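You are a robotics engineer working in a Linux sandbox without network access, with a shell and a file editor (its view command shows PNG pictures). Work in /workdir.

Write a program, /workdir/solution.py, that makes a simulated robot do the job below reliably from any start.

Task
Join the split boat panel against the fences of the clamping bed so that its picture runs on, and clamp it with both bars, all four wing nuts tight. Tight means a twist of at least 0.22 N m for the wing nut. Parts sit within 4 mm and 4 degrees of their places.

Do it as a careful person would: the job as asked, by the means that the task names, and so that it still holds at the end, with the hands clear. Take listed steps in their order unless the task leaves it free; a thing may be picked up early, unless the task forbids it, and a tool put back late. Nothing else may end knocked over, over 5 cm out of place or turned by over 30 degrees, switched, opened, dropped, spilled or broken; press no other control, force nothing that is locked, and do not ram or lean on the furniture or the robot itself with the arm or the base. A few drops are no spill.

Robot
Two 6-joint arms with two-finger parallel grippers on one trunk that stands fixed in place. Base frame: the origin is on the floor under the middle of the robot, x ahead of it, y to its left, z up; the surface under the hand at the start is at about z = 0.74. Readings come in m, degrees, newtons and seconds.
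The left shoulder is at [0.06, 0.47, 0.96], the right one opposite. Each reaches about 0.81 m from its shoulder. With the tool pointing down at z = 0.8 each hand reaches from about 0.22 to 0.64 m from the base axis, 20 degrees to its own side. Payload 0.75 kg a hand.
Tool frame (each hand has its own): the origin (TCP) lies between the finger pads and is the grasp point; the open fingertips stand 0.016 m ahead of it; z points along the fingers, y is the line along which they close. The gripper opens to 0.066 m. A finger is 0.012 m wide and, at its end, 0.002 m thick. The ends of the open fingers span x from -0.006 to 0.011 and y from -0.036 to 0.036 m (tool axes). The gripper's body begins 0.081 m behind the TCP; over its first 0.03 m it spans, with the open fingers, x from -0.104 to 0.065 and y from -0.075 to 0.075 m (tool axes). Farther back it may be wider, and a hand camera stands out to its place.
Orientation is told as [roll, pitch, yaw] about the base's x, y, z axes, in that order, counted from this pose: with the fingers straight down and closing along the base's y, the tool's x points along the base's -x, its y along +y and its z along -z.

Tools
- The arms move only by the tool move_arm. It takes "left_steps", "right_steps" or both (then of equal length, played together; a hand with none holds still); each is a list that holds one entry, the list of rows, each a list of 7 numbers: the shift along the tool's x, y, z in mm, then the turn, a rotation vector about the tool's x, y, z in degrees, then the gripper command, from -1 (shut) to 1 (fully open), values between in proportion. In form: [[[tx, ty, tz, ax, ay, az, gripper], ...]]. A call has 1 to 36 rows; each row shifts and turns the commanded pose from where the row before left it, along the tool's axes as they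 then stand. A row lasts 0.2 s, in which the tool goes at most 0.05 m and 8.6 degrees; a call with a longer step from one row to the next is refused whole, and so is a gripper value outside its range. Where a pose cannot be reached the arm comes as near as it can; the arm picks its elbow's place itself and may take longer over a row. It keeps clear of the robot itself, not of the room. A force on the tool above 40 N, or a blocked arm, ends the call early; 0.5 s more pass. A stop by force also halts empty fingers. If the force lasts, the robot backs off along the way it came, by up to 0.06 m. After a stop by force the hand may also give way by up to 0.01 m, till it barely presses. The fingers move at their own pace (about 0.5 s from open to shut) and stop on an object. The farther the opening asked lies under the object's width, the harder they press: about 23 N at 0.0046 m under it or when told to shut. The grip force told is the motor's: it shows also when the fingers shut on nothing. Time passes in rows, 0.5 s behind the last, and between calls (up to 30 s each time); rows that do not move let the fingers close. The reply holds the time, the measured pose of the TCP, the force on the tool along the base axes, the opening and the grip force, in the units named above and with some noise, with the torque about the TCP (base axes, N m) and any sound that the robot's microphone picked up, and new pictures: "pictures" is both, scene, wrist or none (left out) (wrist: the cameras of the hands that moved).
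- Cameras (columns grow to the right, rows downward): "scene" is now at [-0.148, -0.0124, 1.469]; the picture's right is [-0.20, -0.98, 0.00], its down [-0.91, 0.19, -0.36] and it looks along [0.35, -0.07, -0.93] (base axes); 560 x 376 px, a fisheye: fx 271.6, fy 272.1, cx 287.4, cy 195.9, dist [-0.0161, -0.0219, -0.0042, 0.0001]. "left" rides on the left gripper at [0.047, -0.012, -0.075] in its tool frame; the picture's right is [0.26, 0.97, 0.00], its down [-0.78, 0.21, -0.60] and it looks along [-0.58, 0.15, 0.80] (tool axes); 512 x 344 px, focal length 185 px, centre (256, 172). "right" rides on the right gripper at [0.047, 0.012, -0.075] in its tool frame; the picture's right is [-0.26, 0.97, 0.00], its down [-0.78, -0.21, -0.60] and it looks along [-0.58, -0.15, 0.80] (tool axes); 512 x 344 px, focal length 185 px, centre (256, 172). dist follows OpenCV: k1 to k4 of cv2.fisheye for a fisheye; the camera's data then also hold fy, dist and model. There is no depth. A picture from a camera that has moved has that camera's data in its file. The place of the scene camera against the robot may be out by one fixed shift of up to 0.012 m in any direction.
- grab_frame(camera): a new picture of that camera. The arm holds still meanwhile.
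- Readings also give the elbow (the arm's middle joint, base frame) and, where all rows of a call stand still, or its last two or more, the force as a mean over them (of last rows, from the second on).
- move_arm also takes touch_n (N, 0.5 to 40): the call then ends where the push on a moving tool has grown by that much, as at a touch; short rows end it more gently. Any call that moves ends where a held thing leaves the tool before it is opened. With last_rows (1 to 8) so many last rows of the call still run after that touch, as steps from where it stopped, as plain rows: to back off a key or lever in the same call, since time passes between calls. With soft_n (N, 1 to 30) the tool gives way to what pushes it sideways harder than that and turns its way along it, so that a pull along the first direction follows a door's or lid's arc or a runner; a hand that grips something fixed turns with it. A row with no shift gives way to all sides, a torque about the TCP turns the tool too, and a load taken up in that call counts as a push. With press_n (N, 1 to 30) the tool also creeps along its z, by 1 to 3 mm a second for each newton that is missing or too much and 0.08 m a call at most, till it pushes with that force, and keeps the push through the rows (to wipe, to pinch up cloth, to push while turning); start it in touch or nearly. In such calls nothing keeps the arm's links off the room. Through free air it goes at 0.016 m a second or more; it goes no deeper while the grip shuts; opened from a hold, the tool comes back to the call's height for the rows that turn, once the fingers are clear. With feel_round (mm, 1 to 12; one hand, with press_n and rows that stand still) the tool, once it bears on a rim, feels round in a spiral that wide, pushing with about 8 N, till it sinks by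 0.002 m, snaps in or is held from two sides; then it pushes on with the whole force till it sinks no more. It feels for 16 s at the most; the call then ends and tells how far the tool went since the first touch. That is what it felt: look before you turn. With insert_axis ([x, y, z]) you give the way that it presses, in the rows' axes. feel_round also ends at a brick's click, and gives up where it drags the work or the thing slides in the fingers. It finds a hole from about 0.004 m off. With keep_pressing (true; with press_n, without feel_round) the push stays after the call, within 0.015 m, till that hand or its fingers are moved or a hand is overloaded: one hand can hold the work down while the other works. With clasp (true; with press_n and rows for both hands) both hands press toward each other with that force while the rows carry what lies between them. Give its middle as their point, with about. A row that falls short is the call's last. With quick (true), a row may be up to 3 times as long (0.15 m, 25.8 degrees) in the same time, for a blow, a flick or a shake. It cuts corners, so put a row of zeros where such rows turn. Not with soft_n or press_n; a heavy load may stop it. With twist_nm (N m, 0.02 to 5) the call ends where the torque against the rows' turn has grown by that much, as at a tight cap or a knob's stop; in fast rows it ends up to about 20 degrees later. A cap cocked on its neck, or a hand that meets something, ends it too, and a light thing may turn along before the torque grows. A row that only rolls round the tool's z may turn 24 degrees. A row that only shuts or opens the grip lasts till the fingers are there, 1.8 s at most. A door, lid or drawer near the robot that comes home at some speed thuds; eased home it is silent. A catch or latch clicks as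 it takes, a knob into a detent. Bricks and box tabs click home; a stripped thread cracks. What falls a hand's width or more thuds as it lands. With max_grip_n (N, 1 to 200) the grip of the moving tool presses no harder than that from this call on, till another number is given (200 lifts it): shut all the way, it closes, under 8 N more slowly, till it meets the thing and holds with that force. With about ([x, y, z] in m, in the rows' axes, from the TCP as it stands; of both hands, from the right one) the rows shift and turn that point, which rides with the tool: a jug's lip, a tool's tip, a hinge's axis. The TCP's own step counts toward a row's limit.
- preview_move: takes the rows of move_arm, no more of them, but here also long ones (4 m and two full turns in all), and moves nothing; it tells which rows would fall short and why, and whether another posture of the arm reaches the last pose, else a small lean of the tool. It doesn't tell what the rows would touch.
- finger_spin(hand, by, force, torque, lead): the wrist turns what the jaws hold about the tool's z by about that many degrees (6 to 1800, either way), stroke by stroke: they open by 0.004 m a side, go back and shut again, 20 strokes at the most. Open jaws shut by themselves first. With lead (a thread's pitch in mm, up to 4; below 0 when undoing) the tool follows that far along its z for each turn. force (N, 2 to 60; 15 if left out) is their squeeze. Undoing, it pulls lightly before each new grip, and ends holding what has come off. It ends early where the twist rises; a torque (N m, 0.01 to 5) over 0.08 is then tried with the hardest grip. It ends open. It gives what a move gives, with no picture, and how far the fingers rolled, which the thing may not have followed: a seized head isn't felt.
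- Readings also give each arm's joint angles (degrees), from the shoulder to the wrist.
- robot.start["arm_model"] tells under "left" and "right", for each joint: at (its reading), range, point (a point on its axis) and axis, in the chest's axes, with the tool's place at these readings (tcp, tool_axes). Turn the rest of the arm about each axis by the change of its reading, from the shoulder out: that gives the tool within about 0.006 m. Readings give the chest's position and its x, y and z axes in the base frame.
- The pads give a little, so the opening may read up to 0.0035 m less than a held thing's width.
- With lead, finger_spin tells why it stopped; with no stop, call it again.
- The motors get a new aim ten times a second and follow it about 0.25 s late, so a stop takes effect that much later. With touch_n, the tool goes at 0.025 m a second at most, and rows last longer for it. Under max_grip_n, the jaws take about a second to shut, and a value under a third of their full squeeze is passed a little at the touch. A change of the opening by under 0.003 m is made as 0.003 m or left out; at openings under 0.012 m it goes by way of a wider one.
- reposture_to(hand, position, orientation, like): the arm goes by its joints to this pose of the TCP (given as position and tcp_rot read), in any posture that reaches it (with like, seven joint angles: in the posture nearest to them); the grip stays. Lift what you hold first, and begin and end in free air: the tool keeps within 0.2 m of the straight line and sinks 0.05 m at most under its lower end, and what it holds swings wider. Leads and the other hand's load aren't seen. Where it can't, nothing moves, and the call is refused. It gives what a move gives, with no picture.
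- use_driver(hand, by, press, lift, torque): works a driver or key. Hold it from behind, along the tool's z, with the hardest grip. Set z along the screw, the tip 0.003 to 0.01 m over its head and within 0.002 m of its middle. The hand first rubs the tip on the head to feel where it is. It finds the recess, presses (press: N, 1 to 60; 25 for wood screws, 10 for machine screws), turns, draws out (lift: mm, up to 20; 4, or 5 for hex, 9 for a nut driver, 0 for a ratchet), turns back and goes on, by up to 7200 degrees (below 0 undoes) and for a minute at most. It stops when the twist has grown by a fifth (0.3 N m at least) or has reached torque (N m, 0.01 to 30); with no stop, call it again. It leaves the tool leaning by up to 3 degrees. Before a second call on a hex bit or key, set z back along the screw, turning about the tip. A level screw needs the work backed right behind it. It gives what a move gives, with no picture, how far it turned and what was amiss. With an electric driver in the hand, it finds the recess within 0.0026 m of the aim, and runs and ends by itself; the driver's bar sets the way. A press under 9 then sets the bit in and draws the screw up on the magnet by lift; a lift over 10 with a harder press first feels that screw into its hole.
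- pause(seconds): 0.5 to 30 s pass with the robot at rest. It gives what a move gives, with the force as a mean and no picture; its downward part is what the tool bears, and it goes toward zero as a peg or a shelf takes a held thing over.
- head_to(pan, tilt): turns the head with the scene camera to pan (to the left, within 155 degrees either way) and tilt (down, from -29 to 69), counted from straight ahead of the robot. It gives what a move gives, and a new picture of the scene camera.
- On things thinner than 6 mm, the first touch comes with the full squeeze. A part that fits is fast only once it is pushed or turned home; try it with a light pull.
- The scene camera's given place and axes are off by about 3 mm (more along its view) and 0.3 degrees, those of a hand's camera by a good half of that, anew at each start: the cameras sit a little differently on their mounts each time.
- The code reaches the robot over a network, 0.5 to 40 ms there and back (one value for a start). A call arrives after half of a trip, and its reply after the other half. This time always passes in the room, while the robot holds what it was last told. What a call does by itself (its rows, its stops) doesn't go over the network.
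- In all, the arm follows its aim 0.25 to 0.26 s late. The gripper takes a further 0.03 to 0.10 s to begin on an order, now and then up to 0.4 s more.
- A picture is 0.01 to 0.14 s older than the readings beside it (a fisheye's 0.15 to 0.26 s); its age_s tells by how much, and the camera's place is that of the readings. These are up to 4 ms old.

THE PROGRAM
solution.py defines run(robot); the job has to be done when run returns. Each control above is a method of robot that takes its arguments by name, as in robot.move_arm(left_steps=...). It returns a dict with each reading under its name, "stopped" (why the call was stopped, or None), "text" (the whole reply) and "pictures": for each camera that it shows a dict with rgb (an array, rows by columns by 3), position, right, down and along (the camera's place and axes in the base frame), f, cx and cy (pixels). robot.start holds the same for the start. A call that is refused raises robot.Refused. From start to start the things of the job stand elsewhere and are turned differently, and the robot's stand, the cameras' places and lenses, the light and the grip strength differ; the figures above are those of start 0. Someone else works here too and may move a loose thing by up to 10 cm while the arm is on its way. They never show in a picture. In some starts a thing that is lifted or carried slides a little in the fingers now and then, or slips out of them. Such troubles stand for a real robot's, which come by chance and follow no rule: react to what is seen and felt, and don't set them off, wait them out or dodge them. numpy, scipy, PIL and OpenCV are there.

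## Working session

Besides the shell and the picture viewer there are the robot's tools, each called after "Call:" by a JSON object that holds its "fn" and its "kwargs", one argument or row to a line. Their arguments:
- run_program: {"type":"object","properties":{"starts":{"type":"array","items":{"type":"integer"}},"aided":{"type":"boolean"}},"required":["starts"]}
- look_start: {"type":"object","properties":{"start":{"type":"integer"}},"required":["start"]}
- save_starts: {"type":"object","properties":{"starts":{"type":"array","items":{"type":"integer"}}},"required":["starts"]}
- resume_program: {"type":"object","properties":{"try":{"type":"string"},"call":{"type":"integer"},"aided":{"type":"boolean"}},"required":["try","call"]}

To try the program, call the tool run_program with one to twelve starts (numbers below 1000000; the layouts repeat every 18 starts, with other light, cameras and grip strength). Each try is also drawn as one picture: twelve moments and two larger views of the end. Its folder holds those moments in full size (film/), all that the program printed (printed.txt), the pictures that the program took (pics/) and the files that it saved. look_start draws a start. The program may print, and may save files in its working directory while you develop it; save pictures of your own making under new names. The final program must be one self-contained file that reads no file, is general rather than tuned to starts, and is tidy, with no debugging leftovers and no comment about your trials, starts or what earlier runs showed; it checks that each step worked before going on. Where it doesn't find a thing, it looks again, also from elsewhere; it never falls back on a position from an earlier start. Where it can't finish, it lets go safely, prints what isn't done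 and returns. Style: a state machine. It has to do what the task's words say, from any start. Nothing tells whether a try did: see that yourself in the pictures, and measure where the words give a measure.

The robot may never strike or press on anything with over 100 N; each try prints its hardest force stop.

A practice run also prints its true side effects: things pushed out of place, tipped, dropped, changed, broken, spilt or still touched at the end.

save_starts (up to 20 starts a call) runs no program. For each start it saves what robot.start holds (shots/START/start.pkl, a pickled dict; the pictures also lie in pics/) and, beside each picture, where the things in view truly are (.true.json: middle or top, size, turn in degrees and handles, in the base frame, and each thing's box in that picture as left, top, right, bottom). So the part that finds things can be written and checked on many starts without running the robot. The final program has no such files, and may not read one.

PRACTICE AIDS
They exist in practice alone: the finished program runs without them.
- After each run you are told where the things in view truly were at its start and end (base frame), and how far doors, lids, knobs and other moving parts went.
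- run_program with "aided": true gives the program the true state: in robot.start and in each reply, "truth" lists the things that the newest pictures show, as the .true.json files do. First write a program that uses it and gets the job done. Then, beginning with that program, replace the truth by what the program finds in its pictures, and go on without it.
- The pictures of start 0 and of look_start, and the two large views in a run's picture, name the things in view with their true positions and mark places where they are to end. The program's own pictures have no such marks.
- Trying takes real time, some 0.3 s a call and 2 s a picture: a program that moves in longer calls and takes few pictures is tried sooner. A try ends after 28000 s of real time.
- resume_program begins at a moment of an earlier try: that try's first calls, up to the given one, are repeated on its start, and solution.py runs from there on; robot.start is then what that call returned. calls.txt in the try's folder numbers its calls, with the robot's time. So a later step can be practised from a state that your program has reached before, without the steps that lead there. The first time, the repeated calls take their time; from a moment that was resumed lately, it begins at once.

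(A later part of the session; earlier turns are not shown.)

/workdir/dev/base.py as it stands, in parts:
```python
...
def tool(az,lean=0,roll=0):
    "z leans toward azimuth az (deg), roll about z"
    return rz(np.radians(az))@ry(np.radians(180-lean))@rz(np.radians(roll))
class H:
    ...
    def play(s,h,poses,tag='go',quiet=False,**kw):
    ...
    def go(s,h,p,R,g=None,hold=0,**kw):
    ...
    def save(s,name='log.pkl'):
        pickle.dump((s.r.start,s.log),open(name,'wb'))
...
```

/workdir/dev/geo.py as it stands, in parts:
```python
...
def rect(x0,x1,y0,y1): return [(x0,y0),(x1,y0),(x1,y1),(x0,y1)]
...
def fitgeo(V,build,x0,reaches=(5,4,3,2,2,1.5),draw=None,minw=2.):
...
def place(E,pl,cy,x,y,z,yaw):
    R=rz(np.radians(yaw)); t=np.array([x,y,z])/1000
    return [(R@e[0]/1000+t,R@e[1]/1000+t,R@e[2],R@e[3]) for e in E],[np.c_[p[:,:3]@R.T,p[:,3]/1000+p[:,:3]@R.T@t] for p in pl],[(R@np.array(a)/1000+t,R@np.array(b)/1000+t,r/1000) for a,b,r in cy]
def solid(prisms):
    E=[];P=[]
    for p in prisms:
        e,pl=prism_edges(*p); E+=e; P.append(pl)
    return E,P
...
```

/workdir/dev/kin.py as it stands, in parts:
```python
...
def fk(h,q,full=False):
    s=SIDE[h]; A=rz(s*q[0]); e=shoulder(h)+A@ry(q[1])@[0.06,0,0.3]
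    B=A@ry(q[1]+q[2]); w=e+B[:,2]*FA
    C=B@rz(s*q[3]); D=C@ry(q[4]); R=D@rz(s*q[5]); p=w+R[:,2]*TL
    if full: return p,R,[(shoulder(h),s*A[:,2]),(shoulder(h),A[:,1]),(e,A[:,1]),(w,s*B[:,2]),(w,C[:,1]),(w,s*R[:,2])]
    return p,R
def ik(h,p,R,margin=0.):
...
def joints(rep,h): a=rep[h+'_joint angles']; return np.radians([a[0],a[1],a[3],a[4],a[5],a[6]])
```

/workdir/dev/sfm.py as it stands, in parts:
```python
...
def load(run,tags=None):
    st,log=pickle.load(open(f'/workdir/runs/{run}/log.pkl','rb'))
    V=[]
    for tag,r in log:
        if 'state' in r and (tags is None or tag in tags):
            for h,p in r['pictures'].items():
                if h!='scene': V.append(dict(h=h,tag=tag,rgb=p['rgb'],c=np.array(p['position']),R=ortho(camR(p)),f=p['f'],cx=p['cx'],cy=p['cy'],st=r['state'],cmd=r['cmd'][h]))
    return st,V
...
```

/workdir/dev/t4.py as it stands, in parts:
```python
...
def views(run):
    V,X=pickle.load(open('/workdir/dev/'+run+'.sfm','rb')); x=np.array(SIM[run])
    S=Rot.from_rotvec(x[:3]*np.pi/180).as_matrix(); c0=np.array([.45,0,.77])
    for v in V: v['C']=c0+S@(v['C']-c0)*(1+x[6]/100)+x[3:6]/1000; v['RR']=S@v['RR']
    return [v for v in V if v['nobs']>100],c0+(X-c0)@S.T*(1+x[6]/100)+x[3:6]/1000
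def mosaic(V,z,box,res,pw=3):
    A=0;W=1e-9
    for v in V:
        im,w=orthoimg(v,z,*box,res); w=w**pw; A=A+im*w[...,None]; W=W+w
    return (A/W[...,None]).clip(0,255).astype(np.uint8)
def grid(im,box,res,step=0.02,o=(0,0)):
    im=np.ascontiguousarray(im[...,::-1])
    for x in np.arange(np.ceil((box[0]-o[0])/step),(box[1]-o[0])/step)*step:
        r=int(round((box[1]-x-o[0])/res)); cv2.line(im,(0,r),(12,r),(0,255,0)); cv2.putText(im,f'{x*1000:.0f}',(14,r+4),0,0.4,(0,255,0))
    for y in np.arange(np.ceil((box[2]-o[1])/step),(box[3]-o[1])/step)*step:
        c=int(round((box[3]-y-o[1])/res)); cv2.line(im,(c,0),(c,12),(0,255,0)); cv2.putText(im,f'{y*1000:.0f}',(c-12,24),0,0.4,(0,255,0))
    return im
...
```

View /workdir/v/a.png

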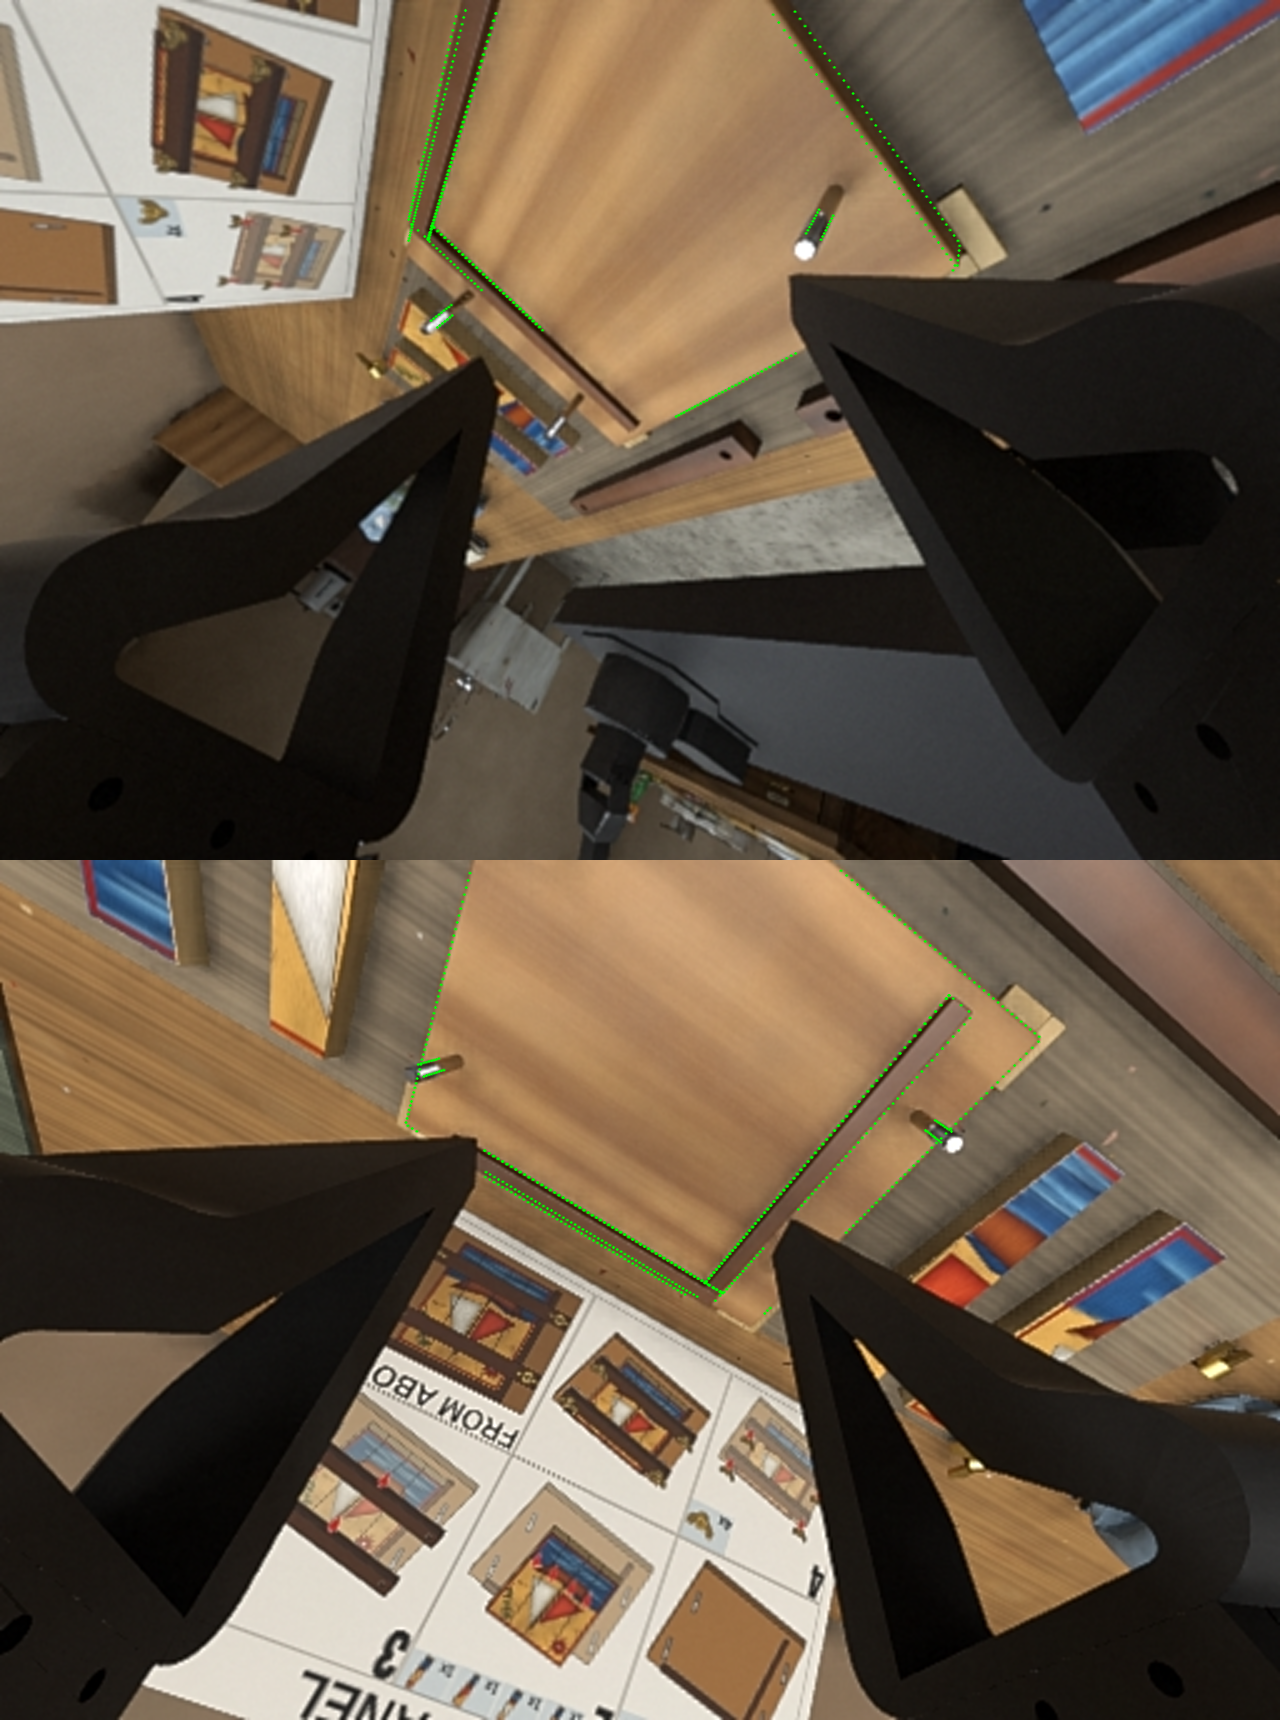

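```bash
cd /workdir/dev; cat > t5.py <<'EOF'
from geo import *
def piece(a):
    E,P=solid([([(-95,a['nl']),(-95,a['nr']),(95,a['fr']),(95,a['fl'])],0,a['h'])])
    E=[(e[0]*[a['L']/190,1,1],e[1]*[a['L']/190,1,1],e[2],e[3]) for e in E]
    return place(E,P,[],a['x'],a['y'],a['z']-a['h'],a['yaw'])
def bar(a):
    E,P=solid([(rect(-a['w']/2,a['w']/2,-a['L']/2,a['L']/2),0,a['h'])])
    Z=np.array([0,0,1.])
    for s in(-1,1):
        c=[np.array([a['r']*np.cos(t),s*a['d']+a['r']*np.sin(t),a['h']]) for t in np.linspace(0,2*np.pi,25)]
        E+=[(c[i],c[i+1],Z,Z) for i in range(24)]
    return place(E,P,[],a['x'],a['y'],a['z']-a['h'],a['yaw'])
for run,p in (('004_start0',(473.6,61.5,1.0)),('004_start4',(422.4,-45.6,0.08))):
    V,X=views(run)
    for t,fh in((18,26),(19,29),(20,26)):
        a=fitgeo(V,bed,dict(x=p[0],y=p[1],z=751.5,yaw=p[2],bx=110,by=135,t=t,l0=-100,f0=95,f1=105,li=85,lo=95,fh=fh,fr=-100,fl=95,sx=55,sy=115,ox=0,sr=3),reaches=(3,3,2,2,2,2,1.5,1.5))
    if run=='004_start0':
        for y,yaw,x in((220,1,320.5),(-99,1,322)): fitgeo(V,bar,dict(x=x,y=y,z=771,h=20,yaw=yaw,w=26,L=266,r=5,d=115))
        for n,b in dict(red=(475,272,1,19,-13,27,-26),white=(482,-144,1,25,-25,17,-15),sprig=(474,358,1,15,-22,25,-22),sun=(480,-238,183,24,-24,24,-10)).items():
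            print(n); fitgeo(V,piece,dict(x=b[0],y=b[1],z=771,h=20,yaw=b[2],L=190,nl=b[3],nr=b[4],fl=b[5],fr=b[6]))
EOF
time python3 t5.py
```

```text
rms 0.175 30825 {'x': 473.69, 'y': 61.64, 'z': 751.25, 'yaw': 0.99, 'bx': 109.4, 'by': 134.26, 't': 20.31, 'l0': -100.21, 'f0': 96.32, 'f1': 108.33, 'li': 85.36, 'lo': 97.21, 'fh': 26.84, 'fr': -104.03, 'fl': 97.08, 'sx': 55.08, 'sy': 115.39, 'ox': -0.09, 'sr': 3.45}
rms 0.176 30904 {'x': 473.67, 'y': 61.63, 'z': 751.25, 'yaw': 0.99, 'bx': 109.38, 'by': 134.26, 't': 20.31, 'l0': -100.14, 'f0': 96.34, 'f1': 108.35, 'li': 85.36, 'lo': 97.21, 'fh': 26.84, 'fr': -103.95, 'fl': 97.08, 'sx': 55.07, 'sy': 115.41, 'ox': -0.09, 'sr': 3.43}
rms 0.177 30889 {'x': 473.79, 'y': 61.62, 'z': 751.24, 'yaw': 0.99, 'bx': 109.49, 'by': 134.25, 't': 20.33, 'l0': -100.31, 'f0': 96.22, 'f1': 108.23, 'li': 85.37, 'lo': 97.22, 'fh': 26.86, 'fr': -104.01, 'fl': 97.1, 'sx': 55.08, 'sy': 115.53, 'ox': -0.37, 'sr': 3.24}
rms 0.231 6225 {'x': 318.08, 'y': 219.35, 'z': 771.05, 'h': 10.32, 'yaw': 1.09, 'w': 30.78, 'L': 266.23, 'r': 4.14, 'd': 115.11}
rms 0.152 5523 {'x': 320.88, 'y': -101.85, 'z': 771.03, 'h': 18.94, 'yaw': 0.95, 'w': 25.92, 'L': 267.22, 'r': 4.88, 'd': 115.78}
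red
rms 0.173 4169 {'x': 474.35, 'y': 271.18, 'z': 770.18, 'h': 19.02, 'yaw': 2.08, 'L': 189.11, 'nl': 17.91, 'nr': -13.82, 'fl': 28.53, 'fr': -26.42}
white
rms 0.178 4036 {'x': 481.77, 'y': -144.16, 'z': 771.4, 'h': 19.48, 'yaw': 1.56, 'L': 188.04, 'nl': 25.92, 'nr': -23.43, 'fl': 15.64, 'fr': -16.28}
sprig
rms 0.157 2134 {'x': 474.07, 'y': 358.77, 'z': 770.12, 'h': 18.78, 'yaw': 0.31, 'L': 189.6, 'nl': 14.58, 'nr': -23.44, 'fl': 26.55, 'fr': -20.91}
sun
rms 0.184 1665 {'x': 479.44, 'y': -237.64, 'z': 771.1, 'h': 19.09, 'yaw': 182.42, 'L': 190.01, 'nl': 24.82, 'nr': -24.06, 'fl': 20.57, 'fr': -7.72}
rms 0.204 26331 {'x': 421.91, 'y': -45.72, 'z': 754.6, 'yaw': 0.08, 'bx': 103.96, 'by': 133.98, 't': 19.88, 'l0': -94.8, 'f0': 97.19, 'f1': 101.1, 'li': 84.91, 'lo': 96.55, 'fh': 27.23, 'fr': -98.06, 'fl': 96.51, 'sx': 54.91, 'sy': 114.93, 'ox': 2.24, 'sr': 1.39}
rms 0.208 26582 {'x': 422.09, 'y': -45.71, 'z': 753.28, 'yaw': 0.1, 'bx': 104.13, 'by': 133.96, 't': 21.25, 'l0': -101.05, 'f0': 97.17, 'f1': 100.94, 'li': 84.9, 'lo': 96.55, 'fh': 28.52, 'fr': -101.08, 'fl': 96.48, 'sx': 55.02, 'sy': 114.89, 'ox': 2.32, 'sr': 1.63}
rms 0.208 26771 {'x': 422.19, 'y': -45.71, 'z': 753.96, 'yaw': 0.09, 'bx': 104.22, 'by': 133.94, 't': 20.6, 'l0': -95.06, 'f0': 97.11, 'f1': 100.83, 'li': 84.88, 'lo': 96.54, 'fh': 27.86, 'fr': -98.1, 'fl': 96.47, 'sx': 55.0, 'sy': 114.86, 'ox': 2.18, 'sr': 1.61}
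real	0m33.088s
user	0m37.664s
sys	0m0.332s
```

```bash
cd /workdir/dev; cat > t6.py <<'EOF'
from geo import *
V,X=views('004_start0')
def rectify(x,y,z,yaw,res=0.25,half=(105,40)):
    R=rz(np.radians(yaw)); t=np.array([x,y,z])/1000; W=[]
    for v in V: W.append(dict(v,C=R.T@(v['C']-t),RR=R.T@v['RR']))
    box=(-half[0]/1000,half[0]/1000,-half[1]/1000,half[1]/1000)
    im=mosaic(W,0,box,res/1000,5); im=grid(im,box,res/1000,0.01); return im
ims=[rectify(479.44,-237.64,771.1,183.3),rectify(474.35,271.18,770.2,1),rectify(481.77,-144.16,771.2,1),rectify(474.07,358.77,770.1,1)]
cv2.imwrite('../v/a.png',np.hstack(ims))
EOF
python3 t6.py
```

```text
(no output)
```

View /workdir/v/a.png

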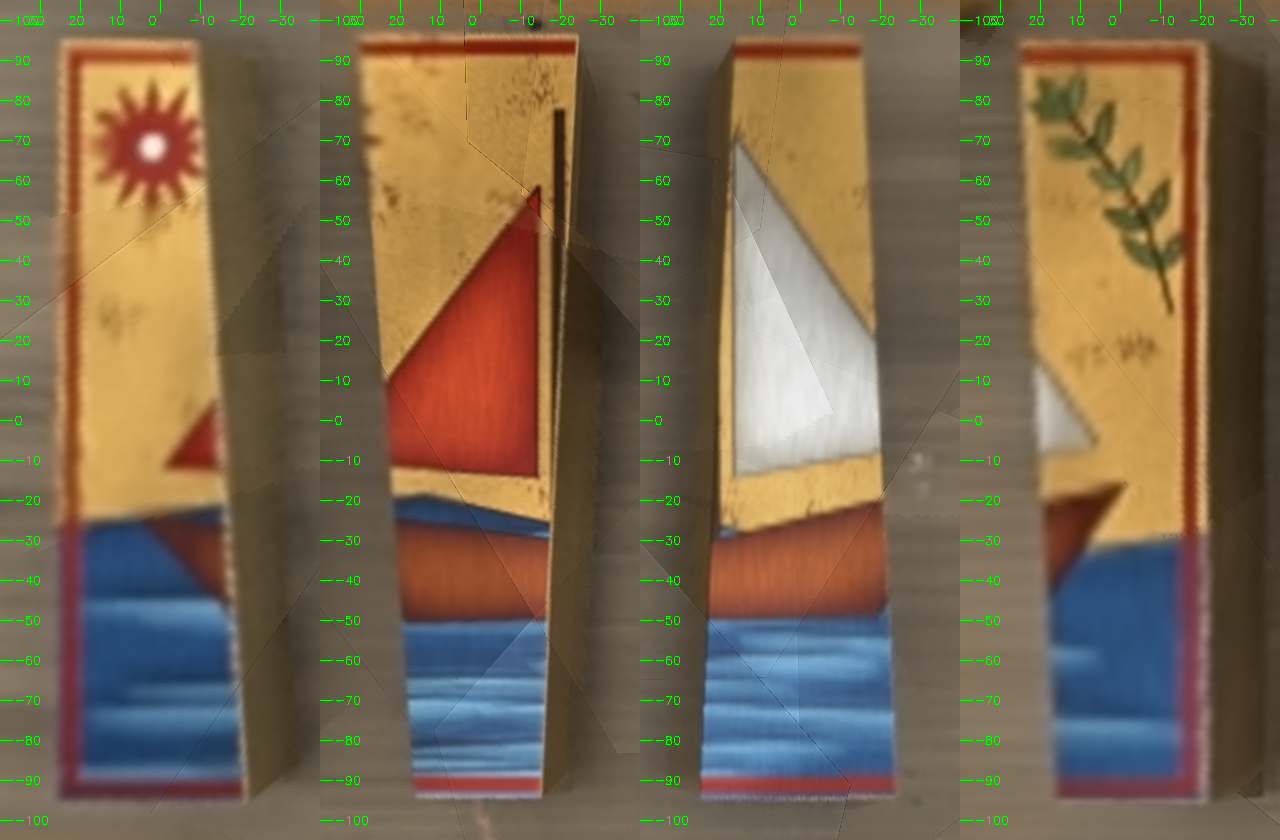

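```bash
cd /workdir/dev; cat > t7.py <<'EOF'
from sfm import *
np.set_printoptions(suppress=True,linewidth=200,precision=2)
def grav(h,q):
    p,R,ax=fk(h,q,True); e=ax[2][0]; w=ax[3][0]; s=ax[0][0]
    ms=[(1,0.8,(s+e)/2),(2,0.6,(e+w)/2),(5,0.8,w+R[:,2]*0.07-R[:,0]*0.008)]
    return np.array([sum(a@np.cross(c-o,[0,0,-9.8*m]) for k,m,c in ms if k>=j) for j,(o,a) in enumerate(ax)])
for run in ['004_start0','004_start4']:
  st,V=load(run)
  for h in SIDE:
    W=[v for v in V if v['h']==h]
    qc=np.array([ik(h,*v['cmd']) for v in W]); qm=np.array([joints(v['st'],h) for v in W]); tau=np.array([grav(h,q) for q in qm])
    T=[]
    for v,q in zip(W,qm):
        p,R,ax=fk(h,q,True); T.append([a@(np.cross(p-o,v['st'][h+'_contact_force'])+v['st'][h+'_moment']) for o,a in ax])
    T=np.array(T)
    d=np.degrees(np.diff(qc,axis=0)); e=np.degrees(qm-qc)[1:]; tau=tau[1:]; T=T[1:]
    print(run,h)
    for j in range(6):
        ok=np.abs(d[:,j])>3; A=np.c_[np.sign(d[ok,j]),tau[ok,j],np.ones(ok.sum())]; c=np.linalg.lstsq(A,e[ok,j],rcond=None)[0]
        k=np.linalg.lstsq(np.c_[e[:,j],tau[:,j],np.ones(len(e))],T[:,j],rcond=None)[0]
        print('  j',j,'n',ok.sum(),'sign,tau,1:',c,'res',(e[ok,j]-A@c).std().round(2),'tau mean',tau[:,j].mean().round(2),'| up',e[ok&(d[:,j]>0),j].mean().round(2),'down',e[ok&(d[:,j]<0),j].mean().round(2),'| T~e',k)
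EOF
python3 t7.py
```

```text
004_start0 right
  j 0 n 25 sign,tau,1: [-0.08  0.    0.03] res 0.1 tau mean 0.0 | up -0.06 down 0.11 | T~e [1.09 0.   0.09]
  j 1 n 29 sign,tau,1: [-1.3   0.6  -3.87] res 0.25 tau mean 7.62 | up -0.46 down 1.74 | T~e [-0.53  0.43 -2.24]
  j 2 n 31 sign,tau,1: [-0.22  0.26 -1.23] res 0.63 tau mean 3.35 | up -0.59 down -0.14 | T~e [  2.84  16.58 -54.49]
  j 3 n 32 sign,tau,1: [-0.2  -0.82  0.16] res 0.19 tau mean 0.05 | up -0.01 down 0.27 | T~e [-0.19  0.12 -0.02]
  j 4 n 35 sign,tau,1: [-0.15 -1.14  0.52] res 0.37 tau mean 0.16 | up 0.21 down 0.46 | T~e [-2.33 -9.2   2.2 ]
  j 5 n 26 sign,tau,1: [-0.12  3.57 -0.12] res 0.2 tau mean 0.01 | up -0.23 down nan | T~e [-0.03  0.22 -0.02]
004_start0 left
  j 0 n 29 sign,tau,1: [-0.17  0.   -0.02] res 0.08 tau mean 0.0 | up -0.19 down 0.15 | T~e [ 1.38  0.   -0.19]
  j 1 n 29 sign,tau,1: [-1.14  0.41 -1.78] res 0.31 tau mean 7.27 | up 0.23 down 2.13 | T~e [-1.01  0.1   1.16]
  j 2 n 33 sign,tau,1: [-0.12  2.87 -9.91] res 0.53 tau mean 3.22 | up -0.87 down -0.44 | T~e [  2.37  13.86 -43.24]
  j 3 n 31 sign,tau,1: [-0.18  0.36 -0.29] res 0.12 tau mean 0.02 | up -0.5 down -0.07 | T~e [-0.25  0.06 -0.06]
  j 4 n 32 sign,tau,1: [-0.17 -0.51  0.48] res 0.31 tau mean 0.06 | up 0.29 down 0.61 | T~e [-3.2  -3.51  1.65]
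  j 5 n 27 sign,tau,1: [-0.08 -2.04 -0.08] res 0.19 tau mean 0.0 | up -0.16 down nan | T~e [-0.06 -1.02 -0.03]
004_start4 right
  j 0 n 25 sign,tau,1: [-0.17  0.   -0.04] res 0.14 tau mean 0.0 | up -0.21 down 0.14 | T~e [0.86 0.   0.18]
  j 1 n 32 sign,tau,1: [-1.17  0.49 -2.62] res 0.52 tau mean 7.31 | up -0.04 down 1.96 | T~e [-0.38  0.34 -1.85]
  j 2 n 30 sign,tau,1: [ 0.2   0.43 -2.06] res 1.1 tau mean 3.19 | up -0.51 down -0.89 | T~e [  0.27   5.47 -17.88]
  j 3 n 30 sign,tau,1: [-0.13 -0.55 -0.15] res 0.23 tau mean -0.01 | up -0.23 down -0.04 | T~e [-0.07 -0.21 -0.06]
  j 4 n 34 sign,tau,1: [-0.07 -1.76  0.4 ] res 0.51 tau mean 0.03 | up 0.36 down 0.33 | T~e [-0.62 -9.97  0.23]
  j 5 n 25 sign,tau,1: [-0.08  8.11 -0.08] res 0.27 tau mean -0.0 | up -0.17 down nan | T~e [-0.01  0.72 -0.02]
004_start4 left
  j 0 n 32 sign,tau,1: [-0.15  0.   -0.01] res 0.12 tau mean 0.0 | up -0.15 down 0.14 | T~e [0.71 0.   0.1 ]
  j 1 n 30 sign,tau,1: [-1.33  0.38 -2.09] res 0.33 tau mean 7.57 | up -0.42 down 1.94 | T~e [-0.69 -1.06  9.04]
  j 2 n 32 sign,tau,1: [-0.37 -0.22  0.29] res 0.89 tau mean 3.28 | up -0.78 down -0.05 | T~e [  1.65  16.   -51.9 ]
  j 3 n 33 sign,tau,1: [-0.12 -0.07 -0.03] res 0.18 tau mean -0.01 | up -0.14 down 0.08 | T~e [ 0.15 -0.19 -0.05]
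  j 4 n 32 sign,tau,1: [-0.26 -0.35  0.42] res 0.45 tau mean 0.12 | up 0.13 down 0.63 | T~e [-2.55 -7.65  2.08]
  j 5 n 24 sign,tau,1: [-0.09  0.37 -0.09] res 0.21 tau mean -0.0 | up -0.19 down nan | T~e [-0.02 -0.43 -0.02]/workdir/dev/t7.py:21: RuntimeWarning: Mean of empty slice.
  print('  j',j,'n',ok.sum(),'sign,tau,1:',c,'res',(e[ok,j]-A@c).std().round(2),'tau mean',tau[:,j].mean().round(2),'| up',e[ok&(d[:,j]>0),j].mean().round(2),'down',e[ok&(d[:,j]<0),j].mean().round(2),'| T~e',k)
numpy/_core/_methods.py:144: RuntimeWarning: invalid value encountered in scalar divide
  ret = ret.dtype.type(ret / rcount)
```

```bash
cd /workdir; cat > solution.py <<'EOF'
import sys; sys.path.insert(0,'/workdir/dev')
from base import *
def run(robot):
    h=H(robot); a='right'
    try:
        h.go('left',[0.3,0.5,1.05],[0,0,0],quiet=True)
        p=np.array([0.53,-0.16,0.88]); R=tool(33,12,0)
        h.go(a,p,R,hold=3,quiet=True)
        q=ik(a,p,R)
        for j,st in enumerate([0.1,0.3,0.2,0.15,0.15,0.15]):
            for s in [1]*8+[-1]*14+[1]*6:
                q[j]+=np.radians(s*st); h.play(a,[fk(a,q)],tag=f'j{j}',quiet=True)
        for k in range(6): h.play(a,[fk(a,q)]*5,tag='wait',quiet=True)
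    finally:
        h.save()
EOF
```

```text
(no output)
```

Call:
{"fn": "run_program", "kwargs": {
  "starts": [0]
}}

```text
start 0: the program ran to its end; ended at 134 s after 176 calls; force stops 0; side effects: none; picture: runs/005_start0/film.png
truly, at the start (base frame, m): sun piece middle [0.474, -0.245, 0.762], turned 92.0 degrees; red sail piece middle [0.478, 0.266, 0.762], turned -90.0 degrees; white sail piece middle [0.478, -0.15, 0.762], turned -90.0 degrees; sprig piece middle [0.478, 0.352, 0.762], turned -90.0 degrees; clamping bar middle [0.318, 0.215, 0.762], turned -90.0 degrees; clamping bar middle [0.318, -0.105, 0.762], turned -90.0 degrees; wing nut middle [0.594, 0.426, 0.761], turned 48.0 degrees; wing nut middle [0.493, -0.329, 0.761], turned -166.0 degrees; wing nut middle [0.425, 0.469, 0.749], turned -86.0 degrees; wing nut middle [0.421, -0.339, 0.761], turned 8.0 degrees; clamp work board middle [0.443, 0.055, 0.749], turned -90.0 degrees; clamping bed middle [0.473, 0.055, 0.786], turned -90.0 degrees; blue work t-shirt middle [0.482, 0.602, 0.784], its own corners (two of the hem, then the upper outer ends) [[0.576, 0.61, 0.744], [0.472, 0.583, 0.742], [0.563, 0.731, 0.752], [0.551, 0.543, 0.741]], the middle of its top edge [0.372, 0.634, 0.744], 12% lying open; clamp leaflet middle [0.736, 0.15, 0.873], turned -91.0 degrees
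truly, at the end (base frame, m): sun piece middle [0.474, -0.245, 0.762], turned 92.0 degrees; red sail piece middle [0.478, 0.266, 0.762], turned -90.0 degrees; white sail piece middle [0.478, -0.15, 0.762], turned -90.0 degrees; sprig piece middle [0.478, 0.352, 0.762], turned -90.0 degrees; clamping bar middle [0.318, 0.215, 0.762], turned -90.0 degrees; clamping bar middle [0.318, -0.105, 0.762], turned -90.0 degrees; wing nut middle [0.594, 0.426, 0.761], turned 48.0 degrees; wing nut middle [0.493, -0.329, 0.761], turned -166.0 degrees; wing nut middle [0.425, 0.469, 0.749], turned -86.0 degrees; wing nut middle [0.421, -0.339, 0.761], turned 8.0 degrees; clamping bed middle [0.473, 0.055, 0.786], turned -90.0 degrees; clamp work board middle [0.443, 0.055, 0.749], turned -90.0 degrees; blue work t-shirt middle [0.482, 0.602, 0.784], its own corners (two of the hem, then the upper outer ends) [[0.576, 0.61, 0.744], [0.472, 0.583, 0.742], [0.563, 0.731, 0.752], [0.551, 0.543, 0.741]], the middle of its top edge [0.372, 0.634, 0.744], 12% lying open; clamp leaflet middle [0.736, 0.15, 0.873], turned -91.0 degrees
```

```bash
cd /workdir/dev; python3 -c "import matplotlib; print(matplotlib.__version__)"; cat > t8.py <<'EOF'
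from base import *
import glob
np.set_printoptions(suppress=True,linewidth=220,precision=2)
run=sorted(glob.glob('/workdir/runs/*_start0'))[-1]
st,log=pickle.load(open(run+'/log.pkl','rb')); h='right'
for j in range(6):
    L=[r for t,r in log if t==f'j{j}']
    qc=np.degrees([ik(h,*r['cmd'][h]) for r in L]); qm=np.degrees([joints(r,h) for r in L])
    T=[]
    for r in L:
        p,R,ax=fk(h,joints(r,h),True); T.append([a@(np.cross(p-o,r[h+'_contact_force'])+r[h+'_moment']) for o,a in ax])
    print('j',j); print(' cmd ',qc[:,j]-qc[0,j]); print(' meas',qm[:,j]-qc[0,j]); print(' tau ',np.array(T)[:,j]); print(' other range',np.ptp(qm,axis=0))
for t,r in log[-6:]: print(r['time_s'],r[h+'_position'],r[h+'_contact_force'])
EOF
python3 t8.py
```

```text
j 0
 cmd  [ 0.   0.1  0.2  0.3  0.4  0.5  0.6  0.7  0.6  0.5  0.4  0.3  0.2  0.1  0.  -0.1 -0.2 -0.3 -0.4 -0.5 -0.6 -0.7 -0.6 -0.5 -0.4 -0.3 -0.2 -0.1]
 meas [-0.04 -0.04 -0.04  0.16  0.26  0.26  0.46  0.56  0.56  0.56  0.46  0.46  0.36  0.26  0.16 -0.14 -0.14 -0.34 -0.44 -0.54 -0.64 -0.64 -0.64 -0.64 -0.54 -0.54 -0.54 -0.44]
 tau  [-0.04  0.13  0.05  0.14 -0.39 -0.15  0.31  0.52 -0.11  0.47  0.52  0.73  0.56  0.17  0.75  0.69  0.6  -0.39 -0.05 -0.04 -0.27  0.25 -0.41 -0.03 -0.16 -0.04 -0.27 -0.59]
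 other range [1.2 0.  0.1 0.4 0.6 0.7]
j 1
 cmd  [ 0.   0.3  0.6  0.9  1.2  1.5  1.8  2.1  1.8  1.5  1.2  0.9  0.6  0.3  0.  -0.3 -0.6 -0.9 -1.2 -1.5 -1.8 -2.1 -1.8 -1.5 -1.2 -0.9 -0.6 -0.3]
 meas [-0.54 -0.44 -0.24  0.26  0.46  0.86  1.16  1.26  1.26  1.26  1.26  1.26  1.26  1.26  1.36  1.26  1.26  1.06  0.96  0.36  0.26 -0.04 -0.14 -0.14 -0.14 -0.14 -0.14 -0.14]
 tau  [-0.81 -0.06 -0.91 -0.27 -0.53 -0.19  0.64 -1.81 -0.56  0.4   0.22  0.43  1.32  2.32  2.01  1.88  1.65  1.83  3.24  1.84  1.54  1.31  0.86 -0.25  1.65 -1.38  0.96  0.06]
 other range [0.3 1.9 0.2 0.4 0.7 0.3]
j 2
 cmd  [ 0.   0.2  0.4  0.6  0.8  1.   1.2  1.4  1.2  1.   0.8  0.6  0.4  0.2  0.  -0.2 -0.4 -0.6 -0.8 -1.  -1.2 -1.4 -1.2 -1.  -0.8 -0.6 -0.4 -0.2]
 meas [-0.28  0.32  0.22  0.22  0.62  0.82  0.92  0.92  0.92  0.92  0.82  0.82  0.72  0.42  0.42 -0.18 -0.18 -0.38 -0.88 -0.98 -0.98 -1.08 -1.08 -1.08 -1.08 -0.68 -0.68 -0.68]
 tau  [-1.87 -3.37  1.29 -0.44 -3.13 -3.13  0.89 -3.06 -2.45 -0.52 -0.73  1.75  3.74  1.86  3.95  3.92  2.52  3.07  2.43  2.22  4.61  4.1  -0.52  0.58 -0.57 -3.2   2.1  -1.75]
 other range [0.1 0.1 2.  0.3 0.7 0.1]
j 3
 cmd  [ 0.    0.15  0.3   0.45  0.6   0.75  0.9   1.05  0.9   0.75  0.6   0.45  0.3   0.15  0.   -0.15 -0.3  -0.45 -0.6  -0.75 -0.9  -1.05 -0.9  -0.75 -0.6  -0.45 -0.3  -0.15]
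 meas [ 0.65  0.65  0.65  1.25  1.25  1.25  1.25  1.75  1.75  1.75  1.15  1.15  1.15  0.85  0.85  0.85  0.55  0.25  0.25  0.25 -0.15 -0.15 -0.15 -0.15 -0.15  0.05  0.05  0.65]
 tau  [ 0.07 -0.2  -0.16  0.15 -0.03 -0.09 -0.04 -0.11  0.    0.05  0.1   0.05 -0.06  0.08  0.01  0.03 -0.16 -0.04 -0.07  0.07  0.14  0.08 -0.03  0.1  -0.17  0.04  0.02 -0.07]
 other range [0.1 0.  0.5 1.9 0.4 0.5]
j 4
 cmd  [ 0.    0.15  0.3   0.45  0.6   0.75  0.9   1.05  0.9   0.75  0.6   0.45  0.3   0.15  0.   -0.15 -0.3  -0.45 -0.6  -0.75 -0.9  -1.05 -0.9  -0.75 -0.6  -0.45 -0.3  -0.15]
 meas [ 0.06  0.06  0.06  0.06  0.16  0.46  1.06  1.06  1.06  1.06  0.56  0.66  0.66  0.16  0.16  0.16  0.16 -0.34 -0.34 -0.34 -0.94 -0.94 -0.94 -0.94 -0.74 -0.64 -0.34 -0.34]
 tau  [ 1.23  0.45 -0.76 -0.64 -0.88 -0.22  2.65  0.6   0.73  2.72  1.07  1.8   1.65 -0.11  0.5   0.36  1.59 -0.24  0.02  1.62 -1.18  0.03 -0.11 -1.27  0.13  0.44  0.32 -0.36]
 other range [0.1 0.  0.2 0.3 2.  0.1]
j 5
 cmd  [ 0.    0.15  0.3   0.45  0.6   0.75  0.9   1.05  0.9   0.75  0.6   0.45  0.3   0.15  0.   -0.15 -0.3  -0.45 -0.6  -0.75 -0.9  -1.05 -0.9  -0.75 -0.6  -0.45 -0.3  -0.15]
 meas [-0.53 -0.33 -0.13 -0.13 -0.13  0.37  0.37  0.37  0.37  0.37  0.37  0.37 -0.13 -0.13 -0.13 -0.53 -0.53 -0.53 -1.03 -1.03 -1.03 -1.43 -1.43 -1.03 -0.93 -0.93 -0.93 -0.53]
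 tau  [-0.02  0.02  0.02  0.02 -0.01 -0.01 -0.    0.03  0.01  0.02 -0.01  0.02 -0.02 -0.03 -0.   -0.02  0.   -0.01 -0.03 -0.01 -0.03 -0.02 -0.04  0.04  0.01 -0.    0.02  0.01]
 other range [0.1 0.  0.1 0.1 0.  1.8]
126.3 [0.5296, -0.1586, 0.8792] [2.8, 2.0, 0.6]
127.8 [0.5296, -0.1586, 0.8792] [2.8, 1.9, 0.2]
129.3 [0.5296, -0.1586, 0.8792] [3.5, 1.2, 1.1]
130.8 [0.5296, -0.1586, 0.8792] [2.5, 2.0, 0.8]
132.3 [0.5296, -0.1586, 0.8792] [3.2, 1.9, 0.9]
133.8 [0.5296, -0.1586, 0.8792] [3.1, 1.0, 1.1]Traceback (most recent call last):
  File "<string>", line 1, in <module>
    import matplotlib; print(matplotlib.__version__)
    ^^^^^^^^^^^^^^^^^
ModuleNotFoundError: No module named 'matplotlib'
```

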